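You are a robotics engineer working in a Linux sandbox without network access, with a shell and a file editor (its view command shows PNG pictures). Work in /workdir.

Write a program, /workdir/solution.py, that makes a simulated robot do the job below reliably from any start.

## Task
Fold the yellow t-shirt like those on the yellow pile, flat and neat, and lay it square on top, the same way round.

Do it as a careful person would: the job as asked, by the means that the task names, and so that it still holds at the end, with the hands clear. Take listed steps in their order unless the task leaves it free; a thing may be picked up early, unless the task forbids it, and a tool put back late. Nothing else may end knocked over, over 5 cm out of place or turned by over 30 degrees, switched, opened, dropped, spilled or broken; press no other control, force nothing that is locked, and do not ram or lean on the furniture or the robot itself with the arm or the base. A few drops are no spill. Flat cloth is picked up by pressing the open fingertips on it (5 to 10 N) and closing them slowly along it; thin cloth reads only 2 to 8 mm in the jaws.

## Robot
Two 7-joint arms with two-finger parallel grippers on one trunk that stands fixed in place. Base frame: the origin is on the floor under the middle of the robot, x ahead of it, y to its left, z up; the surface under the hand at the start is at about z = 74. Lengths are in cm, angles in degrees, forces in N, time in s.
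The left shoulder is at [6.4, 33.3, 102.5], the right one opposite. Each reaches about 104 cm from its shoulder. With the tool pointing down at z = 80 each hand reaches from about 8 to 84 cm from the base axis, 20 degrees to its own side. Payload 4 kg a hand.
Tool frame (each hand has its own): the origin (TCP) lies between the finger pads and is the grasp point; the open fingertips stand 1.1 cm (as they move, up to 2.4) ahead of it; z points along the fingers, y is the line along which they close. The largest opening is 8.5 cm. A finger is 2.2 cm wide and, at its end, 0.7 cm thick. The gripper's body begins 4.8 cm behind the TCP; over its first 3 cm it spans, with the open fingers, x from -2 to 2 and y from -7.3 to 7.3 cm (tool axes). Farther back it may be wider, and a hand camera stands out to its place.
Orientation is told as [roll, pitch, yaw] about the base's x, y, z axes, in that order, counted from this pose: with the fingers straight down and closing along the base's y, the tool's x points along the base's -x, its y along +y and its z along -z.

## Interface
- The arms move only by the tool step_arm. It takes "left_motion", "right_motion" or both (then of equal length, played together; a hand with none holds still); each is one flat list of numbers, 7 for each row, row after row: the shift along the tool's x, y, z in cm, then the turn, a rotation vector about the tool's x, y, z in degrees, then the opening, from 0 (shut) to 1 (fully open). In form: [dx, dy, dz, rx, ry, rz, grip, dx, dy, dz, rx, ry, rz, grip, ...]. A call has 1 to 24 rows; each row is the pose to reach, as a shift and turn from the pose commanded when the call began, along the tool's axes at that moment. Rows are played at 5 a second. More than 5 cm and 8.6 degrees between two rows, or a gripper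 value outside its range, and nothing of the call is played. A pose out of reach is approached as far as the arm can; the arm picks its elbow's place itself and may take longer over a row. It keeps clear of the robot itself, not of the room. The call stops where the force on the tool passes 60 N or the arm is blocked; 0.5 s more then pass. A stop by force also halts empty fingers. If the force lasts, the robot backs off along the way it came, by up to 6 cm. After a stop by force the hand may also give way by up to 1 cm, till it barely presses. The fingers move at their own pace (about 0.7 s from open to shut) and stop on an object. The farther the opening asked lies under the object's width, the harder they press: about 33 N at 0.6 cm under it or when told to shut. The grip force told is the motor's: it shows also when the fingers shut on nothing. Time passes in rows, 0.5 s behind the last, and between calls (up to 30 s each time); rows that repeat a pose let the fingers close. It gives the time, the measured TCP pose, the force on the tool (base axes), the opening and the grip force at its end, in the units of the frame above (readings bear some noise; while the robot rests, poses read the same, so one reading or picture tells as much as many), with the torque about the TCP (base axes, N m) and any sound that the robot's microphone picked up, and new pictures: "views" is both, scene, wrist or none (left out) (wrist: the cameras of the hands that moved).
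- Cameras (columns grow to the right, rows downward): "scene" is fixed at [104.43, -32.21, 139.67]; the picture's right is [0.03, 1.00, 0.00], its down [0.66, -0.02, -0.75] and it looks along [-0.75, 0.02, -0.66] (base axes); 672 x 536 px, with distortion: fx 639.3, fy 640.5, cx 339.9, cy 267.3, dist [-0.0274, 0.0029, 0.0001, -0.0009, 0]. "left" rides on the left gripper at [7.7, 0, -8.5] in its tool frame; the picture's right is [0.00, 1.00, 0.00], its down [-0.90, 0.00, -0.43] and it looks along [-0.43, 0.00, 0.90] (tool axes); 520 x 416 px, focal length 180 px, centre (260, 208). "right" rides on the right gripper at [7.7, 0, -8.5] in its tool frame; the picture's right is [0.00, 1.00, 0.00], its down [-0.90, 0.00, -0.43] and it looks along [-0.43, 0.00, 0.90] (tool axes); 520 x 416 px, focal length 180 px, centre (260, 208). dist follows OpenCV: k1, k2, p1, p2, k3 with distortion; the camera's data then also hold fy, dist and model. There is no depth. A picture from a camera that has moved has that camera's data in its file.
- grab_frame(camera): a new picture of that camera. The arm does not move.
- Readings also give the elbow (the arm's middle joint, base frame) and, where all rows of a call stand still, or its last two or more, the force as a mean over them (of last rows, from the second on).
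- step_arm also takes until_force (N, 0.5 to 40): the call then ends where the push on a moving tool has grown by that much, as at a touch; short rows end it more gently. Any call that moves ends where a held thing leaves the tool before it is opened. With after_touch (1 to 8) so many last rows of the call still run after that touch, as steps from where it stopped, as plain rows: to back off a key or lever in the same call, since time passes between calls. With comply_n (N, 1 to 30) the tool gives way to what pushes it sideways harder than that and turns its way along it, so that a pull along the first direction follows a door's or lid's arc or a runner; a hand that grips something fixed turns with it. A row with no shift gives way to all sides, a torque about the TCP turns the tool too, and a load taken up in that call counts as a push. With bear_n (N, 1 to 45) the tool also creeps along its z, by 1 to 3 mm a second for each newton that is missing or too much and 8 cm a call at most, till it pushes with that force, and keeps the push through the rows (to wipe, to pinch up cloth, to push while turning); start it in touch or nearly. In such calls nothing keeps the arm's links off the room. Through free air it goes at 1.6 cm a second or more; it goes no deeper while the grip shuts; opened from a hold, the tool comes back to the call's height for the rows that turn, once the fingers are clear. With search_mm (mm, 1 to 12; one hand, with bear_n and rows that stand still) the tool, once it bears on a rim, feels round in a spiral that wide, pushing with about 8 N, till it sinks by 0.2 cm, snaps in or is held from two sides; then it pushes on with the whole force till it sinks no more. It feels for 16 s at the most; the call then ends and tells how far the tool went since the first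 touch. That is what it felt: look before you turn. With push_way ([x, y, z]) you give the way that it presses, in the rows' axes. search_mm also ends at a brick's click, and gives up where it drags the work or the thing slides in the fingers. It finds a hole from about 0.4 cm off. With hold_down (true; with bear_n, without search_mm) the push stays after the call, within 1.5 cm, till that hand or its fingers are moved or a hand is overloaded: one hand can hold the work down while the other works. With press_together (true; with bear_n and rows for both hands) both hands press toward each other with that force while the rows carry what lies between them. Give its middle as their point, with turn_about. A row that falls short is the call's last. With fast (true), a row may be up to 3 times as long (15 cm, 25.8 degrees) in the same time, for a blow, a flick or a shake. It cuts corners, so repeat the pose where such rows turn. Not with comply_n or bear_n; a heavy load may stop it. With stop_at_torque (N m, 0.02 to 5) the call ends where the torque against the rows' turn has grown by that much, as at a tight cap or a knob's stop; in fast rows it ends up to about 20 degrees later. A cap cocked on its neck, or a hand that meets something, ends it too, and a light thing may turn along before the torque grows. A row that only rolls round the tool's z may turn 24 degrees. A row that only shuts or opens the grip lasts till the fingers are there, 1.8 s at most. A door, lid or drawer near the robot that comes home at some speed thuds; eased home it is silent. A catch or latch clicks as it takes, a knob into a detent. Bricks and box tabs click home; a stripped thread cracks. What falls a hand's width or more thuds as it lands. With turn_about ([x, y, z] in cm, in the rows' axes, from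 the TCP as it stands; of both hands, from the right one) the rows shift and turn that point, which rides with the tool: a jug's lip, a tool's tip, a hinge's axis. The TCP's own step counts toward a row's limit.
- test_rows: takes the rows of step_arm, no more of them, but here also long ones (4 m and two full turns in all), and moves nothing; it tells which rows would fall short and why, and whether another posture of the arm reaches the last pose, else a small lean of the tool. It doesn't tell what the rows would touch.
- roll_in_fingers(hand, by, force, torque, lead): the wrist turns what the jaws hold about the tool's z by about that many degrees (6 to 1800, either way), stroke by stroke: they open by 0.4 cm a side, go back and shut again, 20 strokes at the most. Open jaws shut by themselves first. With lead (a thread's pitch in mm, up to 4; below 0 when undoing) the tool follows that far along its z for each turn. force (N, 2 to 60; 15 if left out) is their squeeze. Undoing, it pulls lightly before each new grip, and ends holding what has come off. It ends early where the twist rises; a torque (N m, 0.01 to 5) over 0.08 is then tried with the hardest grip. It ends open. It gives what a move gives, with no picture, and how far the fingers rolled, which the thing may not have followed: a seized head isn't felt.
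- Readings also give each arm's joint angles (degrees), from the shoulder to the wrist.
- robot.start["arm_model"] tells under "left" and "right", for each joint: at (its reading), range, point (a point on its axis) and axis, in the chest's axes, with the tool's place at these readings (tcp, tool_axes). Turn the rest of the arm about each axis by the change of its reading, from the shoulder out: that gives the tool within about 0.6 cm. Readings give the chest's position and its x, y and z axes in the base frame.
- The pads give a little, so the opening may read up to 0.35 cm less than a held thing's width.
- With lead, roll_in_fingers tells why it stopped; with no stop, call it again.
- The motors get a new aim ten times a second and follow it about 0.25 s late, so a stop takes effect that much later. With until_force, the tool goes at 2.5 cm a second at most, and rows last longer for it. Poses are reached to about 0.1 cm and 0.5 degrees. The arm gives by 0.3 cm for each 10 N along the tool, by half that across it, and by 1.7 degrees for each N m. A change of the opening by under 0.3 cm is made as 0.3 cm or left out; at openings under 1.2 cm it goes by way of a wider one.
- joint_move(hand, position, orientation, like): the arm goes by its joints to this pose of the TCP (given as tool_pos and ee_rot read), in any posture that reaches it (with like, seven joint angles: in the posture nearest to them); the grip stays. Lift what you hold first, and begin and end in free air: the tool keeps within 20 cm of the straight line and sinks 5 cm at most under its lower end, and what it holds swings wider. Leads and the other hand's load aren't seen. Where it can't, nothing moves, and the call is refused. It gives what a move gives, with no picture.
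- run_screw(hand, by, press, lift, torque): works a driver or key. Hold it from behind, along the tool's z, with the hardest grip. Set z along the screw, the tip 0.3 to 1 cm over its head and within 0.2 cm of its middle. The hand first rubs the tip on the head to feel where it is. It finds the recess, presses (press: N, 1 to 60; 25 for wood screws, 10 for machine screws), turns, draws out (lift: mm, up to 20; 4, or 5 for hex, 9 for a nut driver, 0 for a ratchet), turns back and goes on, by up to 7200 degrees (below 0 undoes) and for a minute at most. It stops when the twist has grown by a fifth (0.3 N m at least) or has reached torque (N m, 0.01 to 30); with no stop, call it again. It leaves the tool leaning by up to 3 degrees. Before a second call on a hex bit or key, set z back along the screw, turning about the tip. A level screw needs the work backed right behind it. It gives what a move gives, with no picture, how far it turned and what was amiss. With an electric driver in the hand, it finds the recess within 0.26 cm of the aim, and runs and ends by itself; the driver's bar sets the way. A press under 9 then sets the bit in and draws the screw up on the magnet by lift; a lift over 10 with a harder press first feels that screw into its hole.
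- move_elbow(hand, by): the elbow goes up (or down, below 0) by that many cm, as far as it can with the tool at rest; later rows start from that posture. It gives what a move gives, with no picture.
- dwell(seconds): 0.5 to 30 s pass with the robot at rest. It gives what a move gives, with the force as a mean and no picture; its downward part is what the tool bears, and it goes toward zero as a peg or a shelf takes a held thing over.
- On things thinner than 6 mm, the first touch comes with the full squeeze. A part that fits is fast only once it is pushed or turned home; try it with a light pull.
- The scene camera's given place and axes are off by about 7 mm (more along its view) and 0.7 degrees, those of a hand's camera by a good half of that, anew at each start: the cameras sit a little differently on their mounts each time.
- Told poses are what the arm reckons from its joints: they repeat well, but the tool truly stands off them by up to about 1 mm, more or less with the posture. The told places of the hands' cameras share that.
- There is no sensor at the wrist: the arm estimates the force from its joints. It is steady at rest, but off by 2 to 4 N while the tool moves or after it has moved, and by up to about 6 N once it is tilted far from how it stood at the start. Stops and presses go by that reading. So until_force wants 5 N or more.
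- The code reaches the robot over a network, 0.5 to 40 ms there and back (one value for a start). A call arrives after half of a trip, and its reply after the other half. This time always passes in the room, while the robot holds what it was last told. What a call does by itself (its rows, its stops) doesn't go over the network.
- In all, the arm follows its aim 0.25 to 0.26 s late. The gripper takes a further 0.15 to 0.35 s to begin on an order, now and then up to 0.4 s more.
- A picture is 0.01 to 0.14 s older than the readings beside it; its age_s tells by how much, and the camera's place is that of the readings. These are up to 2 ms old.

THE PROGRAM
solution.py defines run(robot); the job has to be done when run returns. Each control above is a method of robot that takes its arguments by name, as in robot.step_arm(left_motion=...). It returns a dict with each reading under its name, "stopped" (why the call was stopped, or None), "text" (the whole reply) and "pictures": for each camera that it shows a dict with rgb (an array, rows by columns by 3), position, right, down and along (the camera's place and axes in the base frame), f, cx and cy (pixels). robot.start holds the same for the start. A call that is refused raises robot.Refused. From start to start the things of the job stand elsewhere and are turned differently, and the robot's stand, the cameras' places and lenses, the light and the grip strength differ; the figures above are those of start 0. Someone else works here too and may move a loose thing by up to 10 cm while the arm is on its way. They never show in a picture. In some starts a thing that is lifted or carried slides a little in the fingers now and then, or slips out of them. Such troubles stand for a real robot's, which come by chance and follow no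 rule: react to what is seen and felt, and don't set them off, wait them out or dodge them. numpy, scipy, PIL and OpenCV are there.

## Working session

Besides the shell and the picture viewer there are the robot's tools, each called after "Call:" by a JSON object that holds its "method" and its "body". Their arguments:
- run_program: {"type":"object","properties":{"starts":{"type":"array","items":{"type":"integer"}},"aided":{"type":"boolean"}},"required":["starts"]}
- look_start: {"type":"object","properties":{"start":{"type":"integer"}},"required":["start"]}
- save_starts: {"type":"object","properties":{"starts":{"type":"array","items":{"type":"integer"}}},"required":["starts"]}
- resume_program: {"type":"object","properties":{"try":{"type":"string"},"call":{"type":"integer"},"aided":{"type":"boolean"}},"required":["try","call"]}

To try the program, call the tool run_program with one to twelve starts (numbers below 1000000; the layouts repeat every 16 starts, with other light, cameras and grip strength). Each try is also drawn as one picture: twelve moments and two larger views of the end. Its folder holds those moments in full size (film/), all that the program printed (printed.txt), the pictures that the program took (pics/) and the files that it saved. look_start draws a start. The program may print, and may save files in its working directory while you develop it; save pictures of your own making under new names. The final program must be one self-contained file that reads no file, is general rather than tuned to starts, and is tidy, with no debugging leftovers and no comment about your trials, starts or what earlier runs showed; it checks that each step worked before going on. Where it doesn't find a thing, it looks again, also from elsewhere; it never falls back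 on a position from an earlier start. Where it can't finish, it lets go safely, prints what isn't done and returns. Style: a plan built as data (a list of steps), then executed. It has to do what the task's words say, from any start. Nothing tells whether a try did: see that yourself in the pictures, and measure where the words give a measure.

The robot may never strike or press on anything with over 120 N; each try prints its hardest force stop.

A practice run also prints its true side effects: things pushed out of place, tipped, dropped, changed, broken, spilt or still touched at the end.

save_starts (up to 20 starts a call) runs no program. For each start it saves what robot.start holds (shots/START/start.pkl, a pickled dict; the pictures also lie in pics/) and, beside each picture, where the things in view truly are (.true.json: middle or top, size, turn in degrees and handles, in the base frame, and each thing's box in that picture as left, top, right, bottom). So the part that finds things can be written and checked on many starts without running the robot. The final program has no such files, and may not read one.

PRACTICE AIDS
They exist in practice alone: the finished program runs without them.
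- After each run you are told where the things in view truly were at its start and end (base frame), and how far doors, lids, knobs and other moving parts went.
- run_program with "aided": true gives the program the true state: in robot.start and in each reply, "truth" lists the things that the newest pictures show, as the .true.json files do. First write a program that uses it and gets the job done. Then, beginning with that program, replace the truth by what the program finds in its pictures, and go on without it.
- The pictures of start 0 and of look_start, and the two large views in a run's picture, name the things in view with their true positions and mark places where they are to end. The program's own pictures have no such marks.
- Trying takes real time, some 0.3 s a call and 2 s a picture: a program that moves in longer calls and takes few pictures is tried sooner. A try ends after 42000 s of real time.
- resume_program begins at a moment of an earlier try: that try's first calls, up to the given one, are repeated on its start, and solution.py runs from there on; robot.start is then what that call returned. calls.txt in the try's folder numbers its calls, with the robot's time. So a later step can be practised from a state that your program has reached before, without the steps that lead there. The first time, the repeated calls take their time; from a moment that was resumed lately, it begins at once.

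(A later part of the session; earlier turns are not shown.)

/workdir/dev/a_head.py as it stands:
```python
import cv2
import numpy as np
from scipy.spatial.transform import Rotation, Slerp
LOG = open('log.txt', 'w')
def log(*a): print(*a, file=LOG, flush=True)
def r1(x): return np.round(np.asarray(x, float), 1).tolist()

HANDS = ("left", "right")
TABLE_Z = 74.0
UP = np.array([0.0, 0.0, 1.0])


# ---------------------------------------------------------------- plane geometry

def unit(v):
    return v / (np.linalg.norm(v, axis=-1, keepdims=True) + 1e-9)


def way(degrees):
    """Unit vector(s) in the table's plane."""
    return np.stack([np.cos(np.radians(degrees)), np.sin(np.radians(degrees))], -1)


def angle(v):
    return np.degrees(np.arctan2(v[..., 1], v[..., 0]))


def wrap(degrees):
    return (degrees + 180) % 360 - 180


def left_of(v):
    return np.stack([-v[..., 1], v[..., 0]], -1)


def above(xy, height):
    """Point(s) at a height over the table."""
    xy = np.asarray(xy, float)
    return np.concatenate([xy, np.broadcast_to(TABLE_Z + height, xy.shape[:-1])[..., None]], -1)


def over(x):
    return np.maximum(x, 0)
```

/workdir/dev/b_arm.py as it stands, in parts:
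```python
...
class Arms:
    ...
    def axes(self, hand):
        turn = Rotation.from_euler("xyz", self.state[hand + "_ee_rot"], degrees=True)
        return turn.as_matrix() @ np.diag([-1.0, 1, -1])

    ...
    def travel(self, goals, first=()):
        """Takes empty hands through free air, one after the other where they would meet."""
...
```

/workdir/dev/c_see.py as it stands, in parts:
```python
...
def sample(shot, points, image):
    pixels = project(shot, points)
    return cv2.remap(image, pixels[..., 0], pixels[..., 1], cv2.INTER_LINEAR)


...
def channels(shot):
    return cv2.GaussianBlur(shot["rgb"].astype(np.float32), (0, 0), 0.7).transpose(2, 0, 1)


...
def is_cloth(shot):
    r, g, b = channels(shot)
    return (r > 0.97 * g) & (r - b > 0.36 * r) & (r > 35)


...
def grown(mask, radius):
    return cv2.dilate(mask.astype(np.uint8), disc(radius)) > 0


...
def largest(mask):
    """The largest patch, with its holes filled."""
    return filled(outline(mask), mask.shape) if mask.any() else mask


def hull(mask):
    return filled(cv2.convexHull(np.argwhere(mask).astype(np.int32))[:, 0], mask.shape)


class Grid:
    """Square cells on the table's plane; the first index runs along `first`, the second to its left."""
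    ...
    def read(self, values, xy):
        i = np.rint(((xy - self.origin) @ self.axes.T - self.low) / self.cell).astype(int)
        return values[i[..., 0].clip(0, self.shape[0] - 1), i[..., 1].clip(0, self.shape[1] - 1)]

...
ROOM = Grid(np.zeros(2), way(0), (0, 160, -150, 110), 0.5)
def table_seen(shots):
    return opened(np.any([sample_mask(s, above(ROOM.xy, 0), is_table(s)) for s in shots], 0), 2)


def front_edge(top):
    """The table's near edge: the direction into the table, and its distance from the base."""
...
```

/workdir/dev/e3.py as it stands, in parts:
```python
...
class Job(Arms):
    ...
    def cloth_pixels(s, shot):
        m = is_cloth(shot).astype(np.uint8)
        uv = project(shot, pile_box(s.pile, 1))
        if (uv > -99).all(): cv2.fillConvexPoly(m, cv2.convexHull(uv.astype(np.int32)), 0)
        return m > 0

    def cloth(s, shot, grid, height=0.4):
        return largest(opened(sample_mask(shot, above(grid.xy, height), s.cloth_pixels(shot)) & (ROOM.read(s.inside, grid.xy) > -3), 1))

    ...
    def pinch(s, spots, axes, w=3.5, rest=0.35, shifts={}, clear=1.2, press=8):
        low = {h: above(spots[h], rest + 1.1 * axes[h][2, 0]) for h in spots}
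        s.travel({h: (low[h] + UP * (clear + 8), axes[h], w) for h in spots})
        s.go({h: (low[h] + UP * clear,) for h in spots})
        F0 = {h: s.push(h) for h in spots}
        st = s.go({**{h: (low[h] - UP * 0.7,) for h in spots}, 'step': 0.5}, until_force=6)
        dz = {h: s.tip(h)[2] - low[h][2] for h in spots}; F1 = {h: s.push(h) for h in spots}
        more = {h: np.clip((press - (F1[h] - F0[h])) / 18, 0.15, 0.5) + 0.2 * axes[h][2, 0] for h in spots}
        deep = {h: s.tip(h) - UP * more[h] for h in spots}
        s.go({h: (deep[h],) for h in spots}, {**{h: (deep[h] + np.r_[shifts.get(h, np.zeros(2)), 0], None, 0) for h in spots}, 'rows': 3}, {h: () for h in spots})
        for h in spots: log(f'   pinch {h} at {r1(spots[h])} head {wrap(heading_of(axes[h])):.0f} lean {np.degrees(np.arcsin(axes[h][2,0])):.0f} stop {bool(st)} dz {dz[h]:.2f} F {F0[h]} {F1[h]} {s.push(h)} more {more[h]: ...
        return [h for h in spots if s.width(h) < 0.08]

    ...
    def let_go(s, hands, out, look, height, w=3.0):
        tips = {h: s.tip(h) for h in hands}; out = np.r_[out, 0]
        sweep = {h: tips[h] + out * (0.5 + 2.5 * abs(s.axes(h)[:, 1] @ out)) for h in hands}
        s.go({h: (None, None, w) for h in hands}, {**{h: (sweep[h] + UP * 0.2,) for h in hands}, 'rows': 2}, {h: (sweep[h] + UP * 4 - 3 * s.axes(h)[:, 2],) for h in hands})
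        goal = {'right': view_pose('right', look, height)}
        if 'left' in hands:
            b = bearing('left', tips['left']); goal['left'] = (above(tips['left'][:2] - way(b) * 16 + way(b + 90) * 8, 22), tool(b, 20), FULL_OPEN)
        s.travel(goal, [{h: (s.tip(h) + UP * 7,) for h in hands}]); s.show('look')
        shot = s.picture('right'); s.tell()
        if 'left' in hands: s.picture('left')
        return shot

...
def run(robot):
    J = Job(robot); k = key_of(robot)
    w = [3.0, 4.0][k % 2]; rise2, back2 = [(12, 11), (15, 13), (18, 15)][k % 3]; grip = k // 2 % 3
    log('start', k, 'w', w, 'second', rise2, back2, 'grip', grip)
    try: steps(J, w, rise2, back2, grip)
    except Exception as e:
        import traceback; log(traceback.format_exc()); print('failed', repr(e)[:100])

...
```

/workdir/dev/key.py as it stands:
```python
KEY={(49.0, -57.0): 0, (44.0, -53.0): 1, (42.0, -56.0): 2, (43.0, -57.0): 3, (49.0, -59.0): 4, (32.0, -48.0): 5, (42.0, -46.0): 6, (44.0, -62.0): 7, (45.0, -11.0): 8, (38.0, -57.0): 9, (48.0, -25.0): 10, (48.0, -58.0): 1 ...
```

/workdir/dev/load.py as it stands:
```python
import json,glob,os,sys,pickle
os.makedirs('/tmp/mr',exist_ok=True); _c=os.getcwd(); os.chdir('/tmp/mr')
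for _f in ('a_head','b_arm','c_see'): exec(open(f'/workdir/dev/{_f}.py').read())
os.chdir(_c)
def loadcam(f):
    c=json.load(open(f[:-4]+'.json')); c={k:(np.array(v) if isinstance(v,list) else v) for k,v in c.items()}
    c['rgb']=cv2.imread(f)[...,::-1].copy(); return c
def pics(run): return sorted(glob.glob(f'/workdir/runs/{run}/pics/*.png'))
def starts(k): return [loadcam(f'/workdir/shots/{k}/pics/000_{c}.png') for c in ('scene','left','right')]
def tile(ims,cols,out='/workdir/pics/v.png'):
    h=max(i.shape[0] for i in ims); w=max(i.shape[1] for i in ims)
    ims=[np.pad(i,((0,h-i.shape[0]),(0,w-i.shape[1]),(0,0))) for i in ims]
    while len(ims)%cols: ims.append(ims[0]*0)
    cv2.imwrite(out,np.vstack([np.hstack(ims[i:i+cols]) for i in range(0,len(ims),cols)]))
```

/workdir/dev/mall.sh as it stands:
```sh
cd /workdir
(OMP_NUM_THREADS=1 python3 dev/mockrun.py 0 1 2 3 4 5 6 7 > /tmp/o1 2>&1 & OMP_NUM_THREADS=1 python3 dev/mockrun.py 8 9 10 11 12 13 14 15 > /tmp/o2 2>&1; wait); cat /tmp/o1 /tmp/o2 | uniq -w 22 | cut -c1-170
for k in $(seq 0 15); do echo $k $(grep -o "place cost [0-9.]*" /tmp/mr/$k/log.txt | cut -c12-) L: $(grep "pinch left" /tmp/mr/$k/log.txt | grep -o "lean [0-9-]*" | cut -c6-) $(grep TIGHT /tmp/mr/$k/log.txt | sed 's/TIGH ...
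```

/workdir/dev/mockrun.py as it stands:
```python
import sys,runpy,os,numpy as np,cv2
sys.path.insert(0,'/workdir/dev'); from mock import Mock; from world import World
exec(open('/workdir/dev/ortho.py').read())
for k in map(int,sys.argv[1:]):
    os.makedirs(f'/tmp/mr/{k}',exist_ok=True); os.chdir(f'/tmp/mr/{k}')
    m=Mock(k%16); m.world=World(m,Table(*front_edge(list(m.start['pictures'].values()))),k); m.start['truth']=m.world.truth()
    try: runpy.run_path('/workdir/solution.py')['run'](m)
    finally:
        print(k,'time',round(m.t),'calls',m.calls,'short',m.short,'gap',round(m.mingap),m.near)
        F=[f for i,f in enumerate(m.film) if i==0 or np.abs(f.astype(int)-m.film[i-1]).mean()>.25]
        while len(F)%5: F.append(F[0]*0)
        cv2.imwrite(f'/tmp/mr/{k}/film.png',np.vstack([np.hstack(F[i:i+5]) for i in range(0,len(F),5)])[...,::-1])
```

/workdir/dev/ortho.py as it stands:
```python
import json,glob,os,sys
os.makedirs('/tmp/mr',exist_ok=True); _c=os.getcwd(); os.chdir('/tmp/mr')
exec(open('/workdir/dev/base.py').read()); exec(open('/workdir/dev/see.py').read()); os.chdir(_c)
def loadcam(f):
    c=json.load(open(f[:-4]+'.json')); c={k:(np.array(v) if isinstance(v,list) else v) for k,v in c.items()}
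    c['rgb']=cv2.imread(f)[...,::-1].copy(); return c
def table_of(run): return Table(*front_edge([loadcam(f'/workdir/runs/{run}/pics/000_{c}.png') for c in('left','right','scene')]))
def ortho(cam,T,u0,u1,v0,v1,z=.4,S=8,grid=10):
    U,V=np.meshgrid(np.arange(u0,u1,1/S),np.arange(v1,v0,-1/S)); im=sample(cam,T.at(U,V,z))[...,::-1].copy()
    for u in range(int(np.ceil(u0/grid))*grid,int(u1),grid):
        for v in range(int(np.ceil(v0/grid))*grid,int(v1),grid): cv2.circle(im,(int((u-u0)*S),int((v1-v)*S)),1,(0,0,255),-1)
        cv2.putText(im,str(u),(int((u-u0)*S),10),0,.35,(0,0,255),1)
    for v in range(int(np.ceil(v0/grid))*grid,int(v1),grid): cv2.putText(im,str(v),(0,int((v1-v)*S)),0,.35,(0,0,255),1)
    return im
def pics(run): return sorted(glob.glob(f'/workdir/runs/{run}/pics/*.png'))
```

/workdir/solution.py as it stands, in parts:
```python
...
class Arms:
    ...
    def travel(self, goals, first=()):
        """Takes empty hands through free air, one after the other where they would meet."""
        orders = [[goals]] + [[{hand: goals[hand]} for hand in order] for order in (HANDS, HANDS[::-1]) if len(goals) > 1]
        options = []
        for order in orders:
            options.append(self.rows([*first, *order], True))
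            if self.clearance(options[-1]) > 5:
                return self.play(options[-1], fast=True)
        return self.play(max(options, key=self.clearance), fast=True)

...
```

View /workdir/pics/v.png

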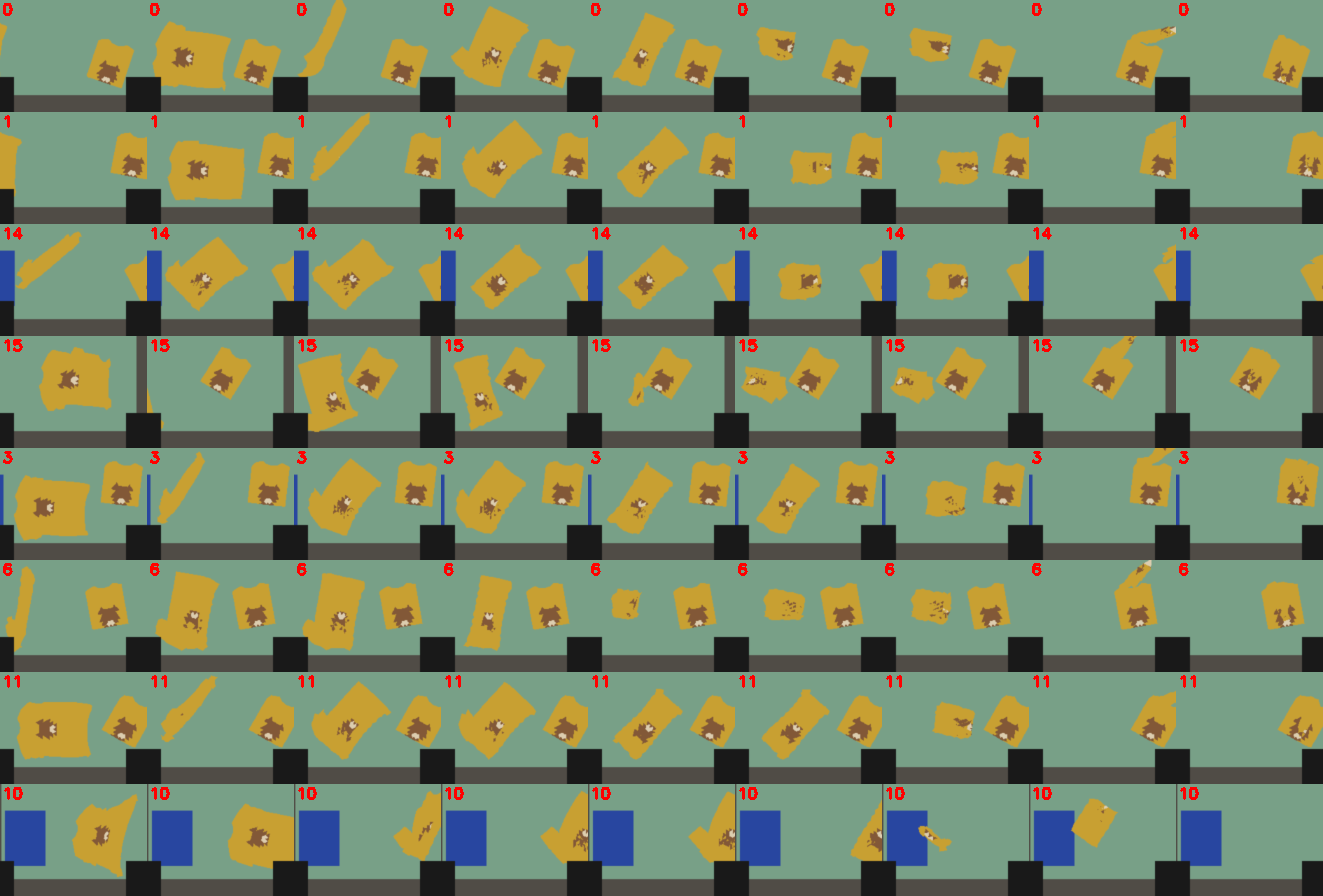

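```bash
cd /workdir; python3 - <<'E'
s=open('dev/e3.py').read()
s=s.replace("""{**{h: (deep[h] + np.r_[shifts.get(h, np.zeros(2)), 0], None, 0) for h in spots}, 'rows': 3}, {h: () for h in spots})""","""{**{h: (deep[h] + np.r_[shifts.get(h, np.zeros(2)), 0], None, 1.5) for h in spots}, 'rows': 2 if shifts else 1}, {h: (None, None, 0) for h in spots})""")
s=s.replace("s.travel({h: (low[h] + UP * (clear + 8), axes[h], w) for h in spots})","mid = np.mean(list(low.values()), 0); apart = {h: unit((low[h] - mid) * [1, 1, 0]) * np.clip(12 - np.linalg.norm(low[h] - mid), 0, 4) for h in spots}\n        s.travel({h: (low[h] + UP * (clear + 8) + apart[h], axes[h], w) for h in spots})")
s=s.replace("way(b) * 16 + way(b + 90) * 8, 22)","way(b) * 16 + way(b + 90) * 14, 22)")
s=s.replace("        m = is_cloth(shot).astype(np.uint8)","        r, g, b = channels(shot); m = (is_cloth(shot) | ((r > g) & (r - b > 0.1 * r) & (r > 150) & grown(is_cloth(shot), 6))).astype(np.uint8)")
s=s.replace("(ROOM.read(s.inside, grid.xy) > -3)","(ROOM.read(s.inside, grid.xy) > -0.5)")
open('dev/e3.py','w').write(s)
E
cat dev/a_head.py dev/b_arm.py dev/c_see.py dev/key.py dev/e3.py > solution.py; bash dev/mall.sh | cut -c1-110; python3 - <<'E'
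exec(open('/workdir/dev/load.py').read())
for k in range(16):
    S=starts(k); n,d=front_edge(largest(table_seen(S[1:]))); print(k,round(angle(n),1),round(d,1),end=' | ')
import time
ims=[]
for k in (2,4,10,13):
    S=starts(k)[1:]+[loadcam(f'/workdir/runs/004_start{k}/pics/002_right.png')]
    g=table_seen(S); ims.append((np.dstack([g,hull(largest(g)),g])*255).astype(np.uint8)[::-1,::-1][:, 80:480])
tile(ims,4)
E
```

```text
0 time 112 calls 73 short 0 gap 11 {52: 11}
1 time 111 calls 72 short 0 gap 10 {52: 10}
2 time 113 calls 73 short 0 gap 13 {52: 13}
3 time 111 calls 73 short 0 gap 12 {52: 12}
4 time 109 calls 72 short 0 gap 14 {}
5 time 108 calls 72 short 0 gap 15 {}
6 time 112 calls 73 short 0 gap 10 {52: 10}
7 time 110 calls 72 short 0 gap 14 {}
/workdir/solution.py:634: RankWarning: Polyfit may be poorly conditioned
  xs = np.arange(6, span - 5, 2.0); fit = np.polyfit(xs, [edge(G, M, x, -side) for x in xs], 1); log('   fold 
8 time 108 calls 73 short 0 gap 7 {52: 7, 53: 12}
9 time 109 calls 72 short 0 gap 11 {52: 11}
10 time 112 calls 74 short 0 gap 16 {}
11 time 113 calls 73 short 0 gap 10 {52: 10}
12 time 110 calls 72 short 0 gap 15 {}
13 time 110 calls 72 short 0 gap 12 {52: 12}
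14 time 108 calls 72 short 0 gap 14 {}
15 time 110 calls 74 short 0 gap 13 {4: 13}
0 3.3 0.6 3.0 15.2 6.5 10.1 L: 16 38 38 42 T52 0.1 T53 3.3 T54 3.3 T55 2.1 T56 2.2
1 3.0 0.4 2.2 10.2 6.2 8.0 L: 20 38 38 50 T30 3.8 T52 -0.9
2 3.6 0.5 2.5 12.9 6.5 6.6 L: 20 38 40 50 T52 0.8
3 3.9 0.5 2.8 11.1 6.3 10.5 L: 20 32 38 44 T30 3.0 T52 1.2 T53 3.3 T54 3.3 T55 2.0 T56 2.3
4 4.5 0.8 3.0 18.5 8.3 7.3 L: 26 40 42 50 T52 1.9
5 3.8 0.8 3.4 19.9 7.9 7.3 L: 28 38 44 50 T30 3.8 T52 2.9
6 1.6 0.6 4.9 13.2 7.6 14.1 L: 20 34 10 50 T52 -0.7 T55 2.7 T56 1.9
7 4.4 0.9 3.1 21.5 8.8 8.2 L: 24 40 40 48 T52 2.0 T55 3.9
8 1.9 1.6 4.6 3.3 8.6 8.5 L: 0 0 26 0 T52 -5.1 T53 0.8 T56 0.8
9 3.4 0.7 3.0 19.1 8.4 7.7 L: 26 38 40 48 T30 3.5 T52 0.2
10 0.9 1.1 5.3 6.3 9.9 7.6 L: 8 0 0 40 T30 2.6
11 3.1 0.4 2.2 10.1 6.1 11.7 L: 18 36 38 50 T30 3.8 T52 -1.0 T56 3.4
12 4.9 0.8 3.9 18.1 8.6 7.7 L: 24 38 46 48 T52 3.4 T55 3.8 T56 3.8
13 3.0 0.4 2.1 9.1 6.2 8.7 L: 18 38 40 44 T30 3.6 T52 -0.2 T55 3.4 T56 3.5
14 3.6 1.0 3.2 20.8 8.9 8.4 L: 26 40 44 50 T52 2.3
15 3.7 1.6 5.4 19.3 38.1 3.7 L: 18 42 46 40 T4 2.4 T6 3.6 T52 3.7 T56 1.3
0 -45.0 49.3 | 1 -44.5 49.8 | 2 -44.5 50.8 | 3 -44.5 49.8 | 4 -45.5 53.6 | 5 -45.5 53.2 | 6 -44.0 49.7 | 7 -44.5 55.0 | 8 0.5 49.9 | 9 -45.5 53.8 | 10 -0.5 49.3 | 11 -45.0 48.9 | 12 -44.5 54.0 | 13 -45.0 48.6 | 14 -45.0 54.9 | 15 -44.5 49.1 | 
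```

View /workdir/pics/v.png

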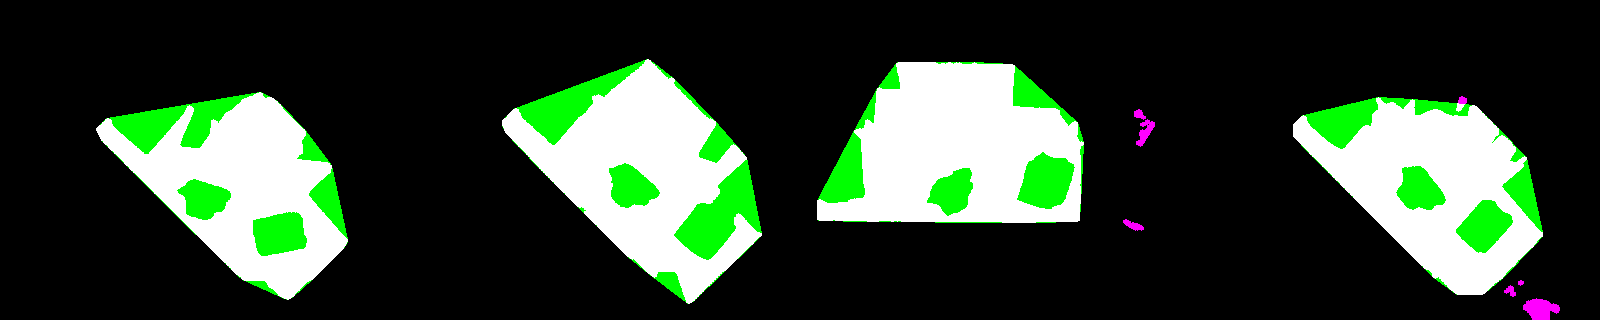

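```bash
cd /workdir; sed 's/        return self.play(max(options, key=self.clearance), fast=True)/        for o in options: log("   opt", r1(room_between(*(body(h, *(np.array([r[i] for r in o[h]]) for i in (0, 1))) if h in o else self.body(h) for h in HANDS))))\n&/' -i solution.py; python3 dev/mockrun.py 1 8; for k in 1 8; do grep -v truth /tmp/mr/$k/log.txt | sed -n '/strip length/,/place/p' | cut -c1-170; done
```

```text
1 time 111 calls 72 short 0 gap 10 {52: 10}
8 time 108 calls 73 short 0 gap 7 {52: 7, 53: 12}
   strip length 40.0 widths [18.5, 17.4, 16.2, 16.8, 17.1, 18.2]
   opt [18.0, 10.3, 7.9, -0.9]
   opt [19.1, 9.5, 3.4, 3.3, 6.3, -0.9]
   opt [28.0, 27.1, 19.0, 12.8, 5.5, -0.9]
   TIGHT 52 -0.9
   pinch left at [61.4, -42.1] head -29 lean 50 stop True dz -0.70 F 0 6.3 15.0 more 0.30 width 0.36
   pinch right at [74.1, -41.6] head 3 lean -2 stop True dz -0.70 F 0 8.4 14.7 more 0.14 width 0.36
[55] half t=85.9 
    l: [62.6, -42.1, 74.5] head -29 lean 50 F[0, 0, np.float64(15.0)] w0.36 q[66, 85, 28, 26, 10, 31, -52] 
    r: [74.0, -41.5, 73.8] head 3 lean 4 F[0, 0, np.float64(14.7)] w0.36 q[-8, 65, -3, 50, 3, 61, 8]
   place cost 8.0 turn -52 A [52.5, -47.5] e -50
   strip length 41.875 widths [18.2, 17.1, 16.4, 17.0, 17.9, 19.5]
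   opt [15.0, 5.8, -5.1]
   opt [17.6, 8.5, 0.8, 0.6, -5.1]
   opt [21.1, 14.6, 10.6, 3.5, -5.1]
   TIGHT 52 -5.1
   TIGHT 53 0.8
   pinch left at [75.6, 29.3] head -8 lean 0 stop True dz -0.71 F 0 10.7 15.0 more 0.15 width 0.36
   pinch right at [62.8, 31.2] head 9 lean 40 stop True dz -0.70 F 0 7.8 14.6 more 0.28 width 0.36
[55] half t=82.4 
    l: [75.6, 29.3, 73.8] head -8 lean 6 F[0, 0, np.float64(15.0)] w0.36 q[1, 65, -4, 51, 4, 58, 3] 
    r: [63.3, 31.1, 74.4] head 8 lean 40 F[0, 0, np.float64(14.6)] w0.36 q[65, 80, 26, 32, 10, 47, -62]
   place cost 8.5 turn 52 A [80.0, 40.0] e -136
```

```bash
cd /workdir; python3 - <<'E'
s=open('dev/e3.py').read()
a=s.index("mid = np.mean(list(low"); b=s.index("s.travel({h: (low[h]")
s=s[:a]+s[b:]
s=s.replace("low[h] + UP * (clear + 8) + apart[h]","low[h] + UP * (clear + 1 + 2 * abs(axes[h][2, 0])) - 6 * axes[h][:, 2]")
open('dev/e3.py','w').write(s)
E
cat dev/a_head.py dev/b_arm.py dev/c_see.py dev/key.py dev/e3.py > solution.py; bash dev/mall.sh | cut -c1-110 | grep -v "short 0 gap 1[3-9]"
```

```text
6 time 111 calls 73 short 0 gap 11 {52: 11, 56: 12}
/workdir/solution.py:633: RankWarning: Polyfit may be poorly conditioned
  xs = np.arange(6, span - 5, 2.0); fit = np.polyfit(xs, [edge(G, M, x, -side) for x in xs], 1); log('   fold 
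15 time 107 calls 73 short 0 gap 10 {4: 13, 37: 13, 43: 11, 44: 13, 48: 12, 49: 10}
0 2.8 0.5 3.6 14.4 6.5 10.6 L: 18 38 28 46 T30 3.5 T52 3.1 T55 4.0 T56 2.0
1 2.9 0.4 2.2 10.8 6.2 9.0 L: 22 38 40 46 T30 3.9
2 3.5 0.5 2.4 13.1 6.3 8.1 L: 20 40 40 40 T52 3.6 T55 3.6 T56 3.4
3 3.9 0.4 2.8 10.2 6.3 8.0 L: 18 38 40 50 T52 3.6
4 5.1 0.8 3.1 18.4 8.5 8.9 L: 26 38 42 50
5 3.9 0.8 3.2 19.4 8.3 10.1 L: 26 38 42 44 T55 3.4 T56 3.3
6 1.7 0.5 5.6 14.2 7.4 11.9 L: 18 34 16 46 T52 -0.7 T53 1.8 T56 -0.2
7 4.2 0.9 3.3 21.2 8.9 7.3 L: 26 40 46 50 T30 4.0
8 1.9 1.6 4.9 3.2 8.0 6.0 L: 0 0 24 10 T52 1.9 T53 3.5 T56 3.0
9 3.7 0.9 3.0 18.3 8.2 8.2 L: 22 40 40 50 T52 3.6
10 0.8 1.0 5.4 6.3 9.8 8.2 L: 6 0 2 40 T30 2.9
11 3.2 0.4 2.2 10.1 5.9 9.0 L: 16 34 40 40 T30 3.5 T52 3.0 T55 3.6 T56 3.3
12 4.9 0.8 3.9 18.1 8.6 10.4 L: 24 38 44 50 T56 3.6
13 3.0 0.4 2.2 9.5 6.1 9.7 L: 18 32 38 50 T30 3.3 T52 1.8 T53 3.7
14 3.6 0.9 3.2 20.6 8.9 5.3 L: 26 40 46 48 T29 3.8 T30 3.6
15 3.9 1.8 4.7 20.7 46.7 3.9 L: 16 40 38 40 T4 2.4 T29 2.5 T30 1.4 T33 2.0 T36 2.3 T37 1.5 T39 3.9 T43 -0.1 T4
```

Call:
{"method": "run_program", "body": {"starts": [0,1,2,3,4,5,6,8,9,10,13,15], "aided": true}}

```text
start 0: the program ran to its end; ended at 60 s after 27 calls; force stops 0; side effects: wj tee is still touched; picture: runs/005_start0/film.png
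truly, at the start (base frame, cm): yellow t-shirt middle [66.6, -37.1, 76.6], its own corners (two of the hem, then the upper outer ends) [[67.6, -38.7, 74.1], [68.5, -32.0, 74.1], [69.0, -27.9, 74.5], [67.3, -47.0, 74.1]], the middle of its top edge [73.7, -28.0, 74.1], 24% lying open; folded yellow t-shirt middle [43.2, -55.8, 79.2], turned -153.0 degrees; folded yellow t-shirt middle [43.3, -56.9, 77.1], turned -152.0 degrees; folded yellow t-shirt middle [43.6, -56.0, 75.0], turned -155.0 degrees
truly, at the end (base frame, cm): yellow t-shirt middle [102.0, -22.9, 91.4], its own corners (two of the hem, then the upper outer ends) [[97.5, -26.6, 91.8], [100.4, -22.2, 119.7], [107.4, -20.1, 84.9], [103.8, -18.5, 74.1]], the middle of its top edge [106.6, -29.0, 75.6], 13% lying open
failed RuntimeError('stopped')

start 1: the program ran to its end; ended at 155 s after 72 calls; force stops 0; side effects: none; picture: runs/005_start1/film.png
truly, at the start (base frame, cm): yellow t-shirt middle [66.6, -35.8, 76.6], its own corners (two of the hem, then the upper outer ends) [[67.6, -37.4, 74.1], [68.5, -30.8, 74.1], [69.1, -26.6, 74.5], [67.1, -45.7, 74.1]], the middle of its top edge [73.8, -26.8, 74.1], 24% lying open; folded yellow t-shirt middle [42.7, -72.1, 79.2], turned -145.0 degrees; folded yellow t-shirt middle [42.7, -72.6, 75.0], turned -146.0 degrees
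truly, at the end (base frame, cm): yellow t-shirt middle [41.9, -72.2, 82.2], its own corners (two of the hem, then the upper outer ends) [[45.3, -79.0, 81.4], [43.2, -78.4, 80.4], [45.2, -76.7, 81.9], [48.5, -75.7, 82.7]], the middle of its top edge [47.0, -83.1, 80.0], 26% lying open; folded yellow t-shirt middle [42.7, -72.1, 79.2], turned -145.0 degrees; folded yellow t-shirt middle [42.7, -73.5, 77.1], turned -144.0 degrees; folded yellow t-shirt middle [42.7, -72.6, 75.0], turned -146.0 degrees

start 2: the program ran to its end; ended at 164 s after 78 calls; force stops 0; side effects: none; picture: runs/005_start2/film.png
truly, at the start (base frame, cm): yellow t-shirt middle [59.9, -32.5, 76.6], its own corners (two of the hem, then the upper outer ends) [[61.1, -34.0, 74.1], [61.3, -27.3, 74.1], [61.4, -23.1, 74.5], [61.4, -42.3, 74.1]], the middle of its top edge [66.1, -22.9, 74.1], 24% lying open; folded yellow t-shirt middle [42.4, -68.7, 79.2], turned -168.0 degrees; folded yellow t-shirt middle [42.5, -69.3, 77.1], turned -167.0 degrees; folded yellow t-shirt middle [42.9, -68.6, 75.0], turned -170.0 degrees
truly, at the end (base frame, cm): yellow t-shirt middle [41.5, -66.5, 82.0], its own corners (two of the hem, then the upper outer ends) [[45.9, -74.8, 81.1], [39.7, -65.2, 80.4], [33.9, -75.9, 79.7], [42.4, -71.0, 81.4]], the middle of its top edge [46.9, -79.6, 81.2], 30% lying open; folded yellow t-shirt middle [42.4, -68.7, 79.2], turned -168.0 degrees; folded yellow t-shirt middle [42.5, -69.3, 77.1], turned -167.0 degrees; folded yellow t-shirt middle [42.9, -68.6, 75.0], turned -170.0 degrees; returns tray middle [99.7, -5.0, 77.5], turned -131.0 degrees

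start 3: the program ran to its end; ended at 162 s after 72 calls; force stops 0; side effects: none; picture: runs/005_start3/film.png
truly, at the start (base frame, cm): yellow t-shirt middle [63.3, -42.4, 76.6], its own corners (two of the hem, then the upper outer ends) [[64.6, -43.8, 74.1], [64.2, -37.1, 74.1], [63.9, -32.9, 74.5], [65.8, -52.0, 74.1]], the middle of its top edge [68.6, -32.2, 74.1], 24% lying open; folded yellow t-shirt middle [50.3, -70.9, 79.2], turned -141.0 degrees; folded yellow t-shirt middle [50.5, -72.1, 77.1], turned -140.0 degrees; folded yellow t-shirt middle [50.3, -71.4, 75.0], turned -143.0 degrees
truly, at the end (base frame, cm): yellow t-shirt middle [49.1, -70.7, 82.2], its own corners (two of the hem, then the upper outer ends) [[55.8, -74.2, 81.1], [50.8, -74.8, 80.4], [44.1, -78.3, 79.1], [56.2, -70.4, 80.3]], the middle of its top edge [53.9, -80.0, 81.7], 25% lying open; folded yellow t-shirt middle [50.3, -70.9, 79.2], turned -141.0 degrees; folded yellow t-shirt middle [50.5, -72.1, 77.1], turned -140.0 degrees; folded yellow t-shirt middle [50.3, -71.4, 75.0], turned -143.0 degrees; shoe box middle [58.0, -101.8, 79.2], turned -49.0 degrees

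start 4: the program ran to its end; ended at 167 s after 72 calls; force stops 0; side effects: none; picture: runs/005_start4/film.png
truly, at the start (base frame, cm): yellow t-shirt middle [65.3, -46.4, 76.6], its own corners (two of the hem, then the upper outer ends) [[65.8, -48.2, 74.1], [68.7, -42.2, 74.1], [70.5, -38.4, 74.5], [62.8, -56.0, 74.1]], the middle of its top edge [74.9, -40.0, 74.1], 24% lying open; folded yellow t-shirt middle [45.0, -80.5, 79.2], turned -128.0 degrees; folded yellow t-shirt middle [46.2, -81.0, 77.1], turned -127.0 degrees; folded yellow t-shirt middle [46.0, -80.3, 75.0], turned -130.0 degrees
truly, at the end (base frame, cm): yellow t-shirt middle [44.4, -80.2, 82.1], its own corners (two of the hem, then the upper outer ends) [[55.1, -81.2, 80.4], [49.2, -88.9, 80.4], [46.1, -84.8, 81.7], [53.5, -79.1, 80.3]], the middle of its top edge [47.2, -90.4, 82.6], 27% lying open; folded yellow t-shirt middle [45.0, -80.5, 79.2], turned -128.0 degrees; folded yellow t-shirt middle [46.2, -81.0, 77.1], turned -127.0 degrees; folded yellow t-shirt middle [46.0, -80.3, 75.0], turned -130.0 degrees; shoe box middle [61.5, -105.4, 79.2], turned -49.0 degrees

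start 5: the program ran to its end; ended at 158 s after 72 calls; force stops 0; side effects: none; picture: runs/005_start5/film.png
truly, at the start (base frame, cm): yellow t-shirt middle [60.1, -48.2, 76.6], its own corners (two of the hem, then the upper outer ends) [[60.2, -50.1, 74.1], [64.3, -44.9, 74.1], [66.9, -41.6, 74.5], [55.5, -57.0, 74.1]], the middle of its top edge [70.9, -44.1, 74.1], 24% lying open; folded yellow t-shirt middle [41.3, -68.4, 79.2], turned -108.0 degrees; folded yellow t-shirt middle [41.8, -69.2, 77.1], turned -107.0 degrees; folded yellow t-shirt middle [41.4, -68.5, 75.0], turned -109.0 degrees
truly, at the end (base frame, cm): yellow t-shirt middle [38.2, -67.2, 81.9], its own corners (two of the hem, then the upper outer ends) [[43.8, -67.0, 81.2], [47.0, -73.6, 80.5], [44.9, -65.8, 82.2], [46.4, -64.5, 81.4]], the middle of its top edge [48.5, -71.8, 81.5], 26% lying open; folded yellow t-shirt middle [41.3, -68.4, 79.2], turned -108.0 degrees; folded yellow t-shirt middle [41.8, -69.2, 77.1], turned -107.0 degrees; folded yellow t-shirt middle [41.4, -68.5, 75.0], turned -109.0 degrees

start 6: the program ran to its end; ended at 56 s after 26 calls; force stops 0; side effects: wj tee is still touched; picture: runs/005_start6/film.png
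truly, at the start (base frame, cm): yellow t-shirt middle [64.0, -38.3, 76.6], its own corners (two of the hem, then the upper outer ends) [[64.7, -40.1, 74.1], [66.7, -33.7, 74.1], [67.8, -29.6, 74.5], [63.0, -48.2, 74.1]], the middle of its top edge [72.5, -30.5, 74.1], 24% lying open; folded yellow t-shirt middle [51.9, -60.5, 79.2], turned -124.0 degrees; folded yellow t-shirt middle [53.1, -61.0, 77.1], turned -123.0 degrees; folded yellow t-shirt middle [52.9, -60.2, 75.0], turned -126.0 degrees
truly, at the end (base frame, cm): yellow t-shirt middle [66.3, -34.9, 77.8], its own corners (two of the hem, then the upper outer ends) [[68.4, -38.5, 74.1], [68.8, -31.2, 74.2], [59.5, -32.0, 77.2], [68.4, -43.2, 74.1]], the middle of its top edge [70.4, -25.5, 88.6], 21% lying open; folded yellow t-shirt middle [51.9, -60.5, 79.2], turned -124.0 degrees; folded yellow t-shirt middle [53.1, -61.0, 77.1], turned -123.0 degrees; folded yellow t-shirt middle [52.9, -60.2, 75.0], turned -126.0 degrees
failed RuntimeError('stopped')

start 8: the program ran to its end; ended at 155 s after 74 calls; force stops 0; side effects: none; picture: runs/005_start8/film.png
truly, at the start (base frame, cm): yellow t-shirt middle [64.9, 20.4, 76.6], its own corners (two of the hem, then the upper outer ends) [[66.7, 19.7, 74.1], [63.6, 25.6, 74.1], [61.7, 29.4, 74.5], [71.0, 12.6, 74.1]], the middle of its top edge [65.6, 31.9, 74.1], 24% lying open; folded yellow t-shirt middle [70.5, -21.8, 79.2], turned -91.0 degrees; folded yellow t-shirt middle [71.6, -22.0, 77.1], turned -90.0 degrees; folded yellow t-shirt middle [70.9, -21.7, 75.0], turned -93.0 degrees
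truly, at the end (base frame, cm): yellow t-shirt middle [67.7, -19.0, 81.8], its own corners (two of the hem, then the upper outer ends) [[74.6, -13.1, 80.5], [82.3, -22.5, 80.2], [83.6, -24.1, 80.0], [68.7, -12.1, 78.6]], the middle of its top edge [71.6, -11.4, 82.5], 27% lying open; folded yellow t-shirt middle [70.5, -21.8, 79.2], turned -91.0 degrees; returns tray middle [72.9, 68.5, 77.5], turned -83.0 degrees

start 9: the program ran to its end; ended at 59 s after 26 calls; force stops 0; side effects: wj tee is still touched; picture: runs/005_start9/film.png
truly, at the start (base frame, cm): yellow t-shirt middle [66.3, -44.6, 76.6], its own corners (two of the hem, then the upper outer ends) [[66.5, -46.5, 74.1], [70.3, -41.0, 74.1], [72.6, -37.5, 74.5], [62.4, -53.7, 74.1]], the middle of its top edge [76.7, -39.8, 74.1], 24% lying open; folded yellow t-shirt middle [41.1, -84.2, 79.2], turned -134.0 degrees; folded yellow t-shirt middle [41.9, -85.1, 77.1], turned -133.0 degrees; folded yellow t-shirt middle [41.6, -84.3, 75.0], turned -136.0 degrees
truly, at the end (base frame, cm): yellow t-shirt middle [56.8, -60.1, 102.5], its own corners (two of the hem, then the upper outer ends) [[54.6, -62.6, 107.3], [48.8, -52.0, 110.7], [55.3, -53.0, 85.1], [51.7, -69.8, 94.3]], the middle of its top edge [64.4, -62.9, 89.3], 17% lying open
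failed RuntimeError('stopped')

start 10: the program ran to its end; ended at 172 s after 74 calls; force stops 0; side effects: none; picture: runs/005_start10/film.png
truly, at the start (base frame, cm): yellow t-shirt middle [63.4, -6.5, 76.6], its own corners (two of the hem, then the upper outer ends) [[65.2, -7.0, 74.1], [61.5, -1.5, 74.1], [59.1, 2.0, 74.5], [70.4, -13.5, 74.1]], the middle of its top edge [62.7, 5.0, 74.1], 24% lying open; folded yellow t-shirt middle [67.7, -48.5, 79.2], turned -105.0 degrees; folded yellow t-shirt middle [68.5, -49.4, 77.1], turned -104.0 degrees; folded yellow t-shirt middle [68.0, -48.6, 75.0], turned -106.0 degrees
truly, at the end (base frame, cm): yellow t-shirt middle [74.1, -48.6, 81.5], its own corners (two of the hem, then the upper outer ends) [[81.0, -43.4, 78.0], [76.5, -41.0, 81.2], [78.0, -56.5, 80.7], [82.3, -43.7, 74.3]], the middle of its top edge [78.2, -59.0, 81.9], 27% lying open; folded yellow t-shirt middle [67.7, -48.5, 79.2], turned -105.0 degrees; folded yellow t-shirt middle [68.5, -49.4, 77.1], turned -104.0 degrees; returns tray middle [74.0, 47.0, 77.5], turned -86.0 degrees; folded yellow t-shirt middle [68.0, -48.6, 75.0], turned -106.0 degrees; bagged shorts middle [108.0, 45.0, 82.4], turned -88.0 degrees; bagged shorts middle [108.0, 45.0, 79.0], turned -91.0 degrees; bagged shorts middle [108.0, 45.0, 75.7], turned -94.0 degrees

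start 13: the program ran to its end; ended at 164 s after 73 calls; force stops 0; side effects: none; picture: runs/005_start13/film.png
truly, at the start (base frame, cm): yellow t-shirt middle [64.3, -40.3, 76.6], its own corners (two of the hem, then the upper outer ends) [[64.3, -42.2, 74.1], [68.4, -36.9, 74.1], [70.9, -33.5, 74.5], [59.9, -49.2, 74.1]], the middle of its top edge [74.9, -36.0, 74.1], 24% lying open; folded yellow t-shirt middle [46.8, -70.9, 79.2], turned -131.0 degrees; folded yellow t-shirt middle [47.9, -71.6, 77.1], turned -130.0 degrees; folded yellow t-shirt middle [47.6, -70.9, 75.0], turned -132.0 degrees
truly, at the end (base frame, cm): yellow t-shirt middle [47.1, -71.6, 81.8], its own corners (two of the hem, then the upper outer ends) [[52.2, -68.4, 80.4], [49.1, -74.9, 80.4], [56.4, -80.2, 79.8], [54.2, -67.3, 80.3]], the middle of its top edge [53.5, -81.5, 80.8], 30% lying open; folded yellow t-shirt middle [46.8, -70.9, 79.2], turned -131.0 degrees; folded yellow t-shirt middle [47.9, -71.6, 77.1], turned -130.0 degrees; folded yellow t-shirt middle [47.6, -70.9, 75.0], turned -132.0 degrees; shoe box middle [61.5, -98.3, 79.2], turned -49.0 degrees; returns tray middle [103.2, -1.4, 77.5], turned -131.0 degrees

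start 15: the program ran to its end; ended at 18 s after 11 calls; force stops 0; side effects: wj tee is still touched; picture: runs/005_start15/film.png
truly, at the start (base frame, cm): yellow t-shirt middle [75.0, -18.7, 76.6], its own corners (two of the hem, then the upper outer ends) [[76.3, -20.1, 74.1], [76.0, -13.4, 74.1], [75.8, -9.2, 74.5], [77.3, -28.3, 74.1]], the middle of its top edge [80.5, -8.6, 74.1], 24% lying open; folded yellow t-shirt middle [65.9, -53.1, 79.2], turned -166.0 degrees; folded yellow t-shirt middle [66.0, -53.7, 77.1], turned -165.0 degrees; folded yellow t-shirt middle [66.4, -53.0, 75.0], turned -168.0 degrees
truly, at the end (base frame, cm): yellow t-shirt middle [75.1, -17.7, 77.0], its own corners (two of the hem, then the upper outer ends) [[76.5, -19.4, 74.1], [75.4, -12.5, 74.1], [73.9, -8.1, 74.5], [77.9, -28.1, 74.1]], the middle of its top edge [79.4, -6.1, 81.1], 24% lying open; returns tray middle [113.8, 9.2, 77.5], turned -131.0 degrees
failed Refused('row 1 steps farther than a row can; nothing moved')
```

```bash
cd /workdir; cat > dev/strip.py <<'E'
exec(open('/workdir/dev/load.py').read())
def topview(c,centre,first,half=(32,26),z=.4,S=4):
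    G=Grid(np.array(centre,float),first,(-half[1],half[1],-half[0],half[0]),1/S)
    return sample(c,above(G.xy,z),c['rgb'])[::-1,::-1,::-1].copy()
def truths(run):
    out=[];n=None
    for l in open(f'/workdir/runs/{run}/log.txt'):
        if l.startswith('['): n=int(l[1:l.index(']')]); tag=l.split(']')[1].split(' t=')[0]
        if l.startswith('   truth'): out.append((n,tag,eval(l[9:])))
    return out
def into_of(run): return front_edge(largest(table_seen([loadcam(f'/workdir/runs/{run}/pics/000_{c}.png') for c in HANDS])))[0]
def shot_at(run,n): return loadcam(glob.glob(f'/workdir/runs/{run}/pics/{n:03d}_*.png')[0])
def stages(run,which=None,S=4,half=(30,26)):
    ims=[]; into=into_of(run); T=[t for t in truths(run) if 'look' in t[1]]
    for i,(n,tag,t) in enumerate(T):
        if which is not None and i not in which: continue
        C=np.array(t['corners'])[:,:2]; c=(C.min(0)+C.max(0))/2
        im=topview(shot_at(run,n+1),c,into,half,z=7.8 if t['top_z']>80 and np.array(t['corners'])[:,2].mean()>77 else .5,S=S)
        ims.append(cv2.putText(im,f"{run.split('start')[1]}:{n+1} z{t['top_z']}",(2,12),0,.42,(0,0,255),1))
    return ims
E
python3 - <<'E'
exec(open('/workdir/dev/strip.py').read())
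ims=[]
for k in (1,2,3,4,5,8,10,13): ims+=(stages(f'005_start{k}',S=3.6)+[np.zeros((1,1,3),np.uint8)]*6)[:6]
tile(ims,6)
E
```

```text
Traceback (most recent call last):
  File "<stdin>", line 3, in <module>
  File "<string>", line 18, in stages
  File "<string>", line 12, in shot_at
IndexError: list index out of range
```

View /workdir/pics/v.png

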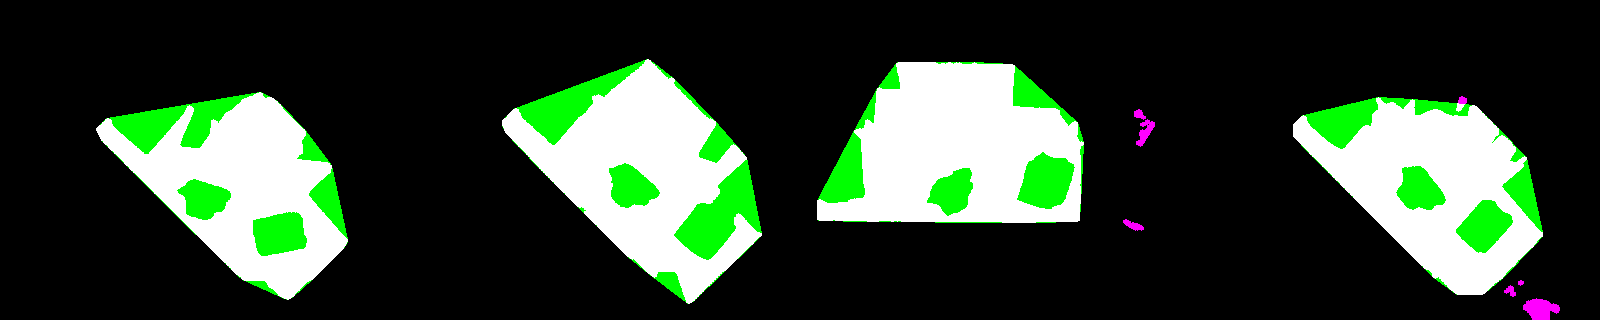

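```bash
cd /workdir; ls runs/005_start1/pics | grep png | tr '\n' ' '; grep -v truth runs/005_start1/log.txt | grep -v "^    [lr]:" | cut -c1-170; sed -i 's/def shot_at(run,n): .*/def shot_at(run,n,cam="right"):\n    fs=[f for f in pics(run) if cam in os.path.basename(f)]; return loadcam(min(fs,key=lambda f:abs(int(os.path.basename(f)[:3])-n)))/' dev/strip.py
```

```text
000_left.png 000_right.png 000_scene.png 002_left.png 003_right.png 005_right.png 015_left.png 016_right.png 028_right.png 040_right.png 041_left.png 054_right.png 055_left.png 066_right.png 067_left.png 078_right.png 079_left.png 086_left.png 087_scene.png 088_right.png 093_right.png start 1 w 4.0 second 15 13 grip 0
[1] survey t=3.3 
   tip [72.1, -22.8] 0.2976939 neck [73.8, -26.8, 74.1]
   pinch right at [71.7, -24.5] head 7 lean 0 stop True dz 0.08 F 1.5 3.8 7.6 more 0.32 width 0.19
[9] tip t=11.7 
   tail plan [67.5, -20.0] -82.50000000000001 0.452243156217118
[11] tail laid t=20.0 
   pinch left at [74.6, -27.9] head -42 lean 38 stop False dz -0.20 F -0.7 4.5 5.7 more 0.28 width 0.25
[17] tail t=27.4 
   span 39.435981419773796
   place cost 2.6 turn -15 A [60.0, -15.0] e -107
   place cost 0.5 turn 22 A [65.0, -15.0] e -69
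[19] laid t=35.1 
[21] look t=39.6 
   pinch right at [47.8, -30.2] head 4 lean 0 stop True dz -0.09 F 0.5 3.2 12.2 more 0.29 width 0.25
[26] hem t=46.7 
   place cost 2.3 turn 82 A [40.0, -37.5] e -55
   place cost 10.7 turn 112 A [37.5, -55.0] e -25
[28] laid t=56.3 
   TIGHT 29 3.7
[30] look t=62.1 
   flat: hem 23.5696839181182 len 38.61622068509553 area 1114.625 face 1.0
   pinch left at [69.0, -22.4] head 4 lean 36 stop True dz -0.21 F 0.5 2.7 6.7 more 0.44 width 0.4
   pinch right at [39.8, -40.4] head 33 lean 0 stop True dz -0.17 F -0.2 3.0 9.6 more 0.27 width 0.31
[36] first side t=74.2 
   place cost 6.4 turn 68 A [52.5, -25.0] e -81
[38] laid t=82.7 
[40] look t=87.8 
   fold edge [ 0.12762238 -3.79458042]
   pinch left at [66.0, -19.4] head -71 lean 20 stop True dz -0.16 F -1.1 -0.3 5.6 more 0.47 width 0.37
   pinch right at [75.7, -53.2] head -76 lean 4 stop True dz -0.05 F 0.3 3.2 6.1 more 0.30 width 0.56
[46] second side t=101.3 
[47] laid t=105.4 
[49] look t=111.0 
   strip length 39.0 widths [20.2, 19.2, 17.2, 16.8, 18.2, 19.8]
   TIGHT 52 1.4
   TIGHT 53 3.6
   TIGHT 55 3.2
   pinch left at [55.7, -41.0] head -27 lean 40 stop True dz -0.54 F 0.8 1.2 5.2 more 0.55 width 0.31
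   pinch right at [67.6, -37.6] head 16 lean -2 stop True dz -0.26 F 0.1 2.8 11.1 more 0.29 width 0.53
[55] half t=120.4 
   place cost 10.2 turn -60 A [47.5, -50.0] e -43
   TIGHT 56 3.7
[56] laid t=126.0 
[58] look t=132.0 
   package 20.75 23.125 area 440.375
   pinch right at [50.1, -54.9] head -41 lean 0 stop False dz -0.39 F 1.4 6.4 11.1 more 0.28 width 0.65
[64] package t=142.5 
[69] on pile t=150.2 
[71] look t=155.5 
   pile {'name': 'folded yellow t-shirt', 'centre': [42.7, -72.1, 79.2], 'size': [18.9, 22.9, 2.1], 'yaw': -145.0, 'tilt': 0, 'foot_top_z': [78.2, 80.2]}
```

```bash
cd /workdir; python3 - <<'E'
s=open('dev/strip.py').read()
s=s.replace("shot_at(run,n+1)","loadcam(R[i])").replace("    for i,(n,tag,t) in enumerate(T):","    R=[f for f in pics(run) if 'right.png' in f][4:]; R=R[:5]+R[6:]\n    for i,(n,tag,t) in enumerate(T):")
open('dev/strip.py','w').write(s)
exec(open('/workdir/dev/strip.py').read())
ims=[]
for k in (1,2,3,4,5,8,10,13): ims+=(stages(f'005_start{k}',S=3.6)+[np.zeros((1,1,3),np.uint8)]*6)[:6]
tile(ims,6)
E
sed -n 1,30p runs/005_start1/calls.txt | tr '\n' ';'
```

```text
1 3.3 s step_arm;2 3.3 s grab_frame;3 3.3 s grab_frame;4 4.8 s step_arm;5 4.8 s grab_frame;6 6.2 s step_arm;7 7.2 s step_arm;8 9.3 s step_arm;9 11.7 s step_arm;10 17.9 s step_arm;11 20.0 s step_arm;12 20.0 s grab_frame;13 20.0 s grab_frame;14 21.9 s step_arm;15 23.6 s step_arm;16 24.9 s step_arm;17 27.4 s step_arm;18 33.5 s step_arm;19 35.1 s step_arm;20 37.3 s step_arm;21 39.6 s step_arm;22 39.6 s grab_frame;23 41.0 s step_arm;24 42.7 s step_arm;25 44.2 s step_arm;26 46.7 s step_arm;27 52.4 s step_arm;28 56.3 s step_arm;29 58.8 s step_arm;30 62.1 s step_arm;
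```

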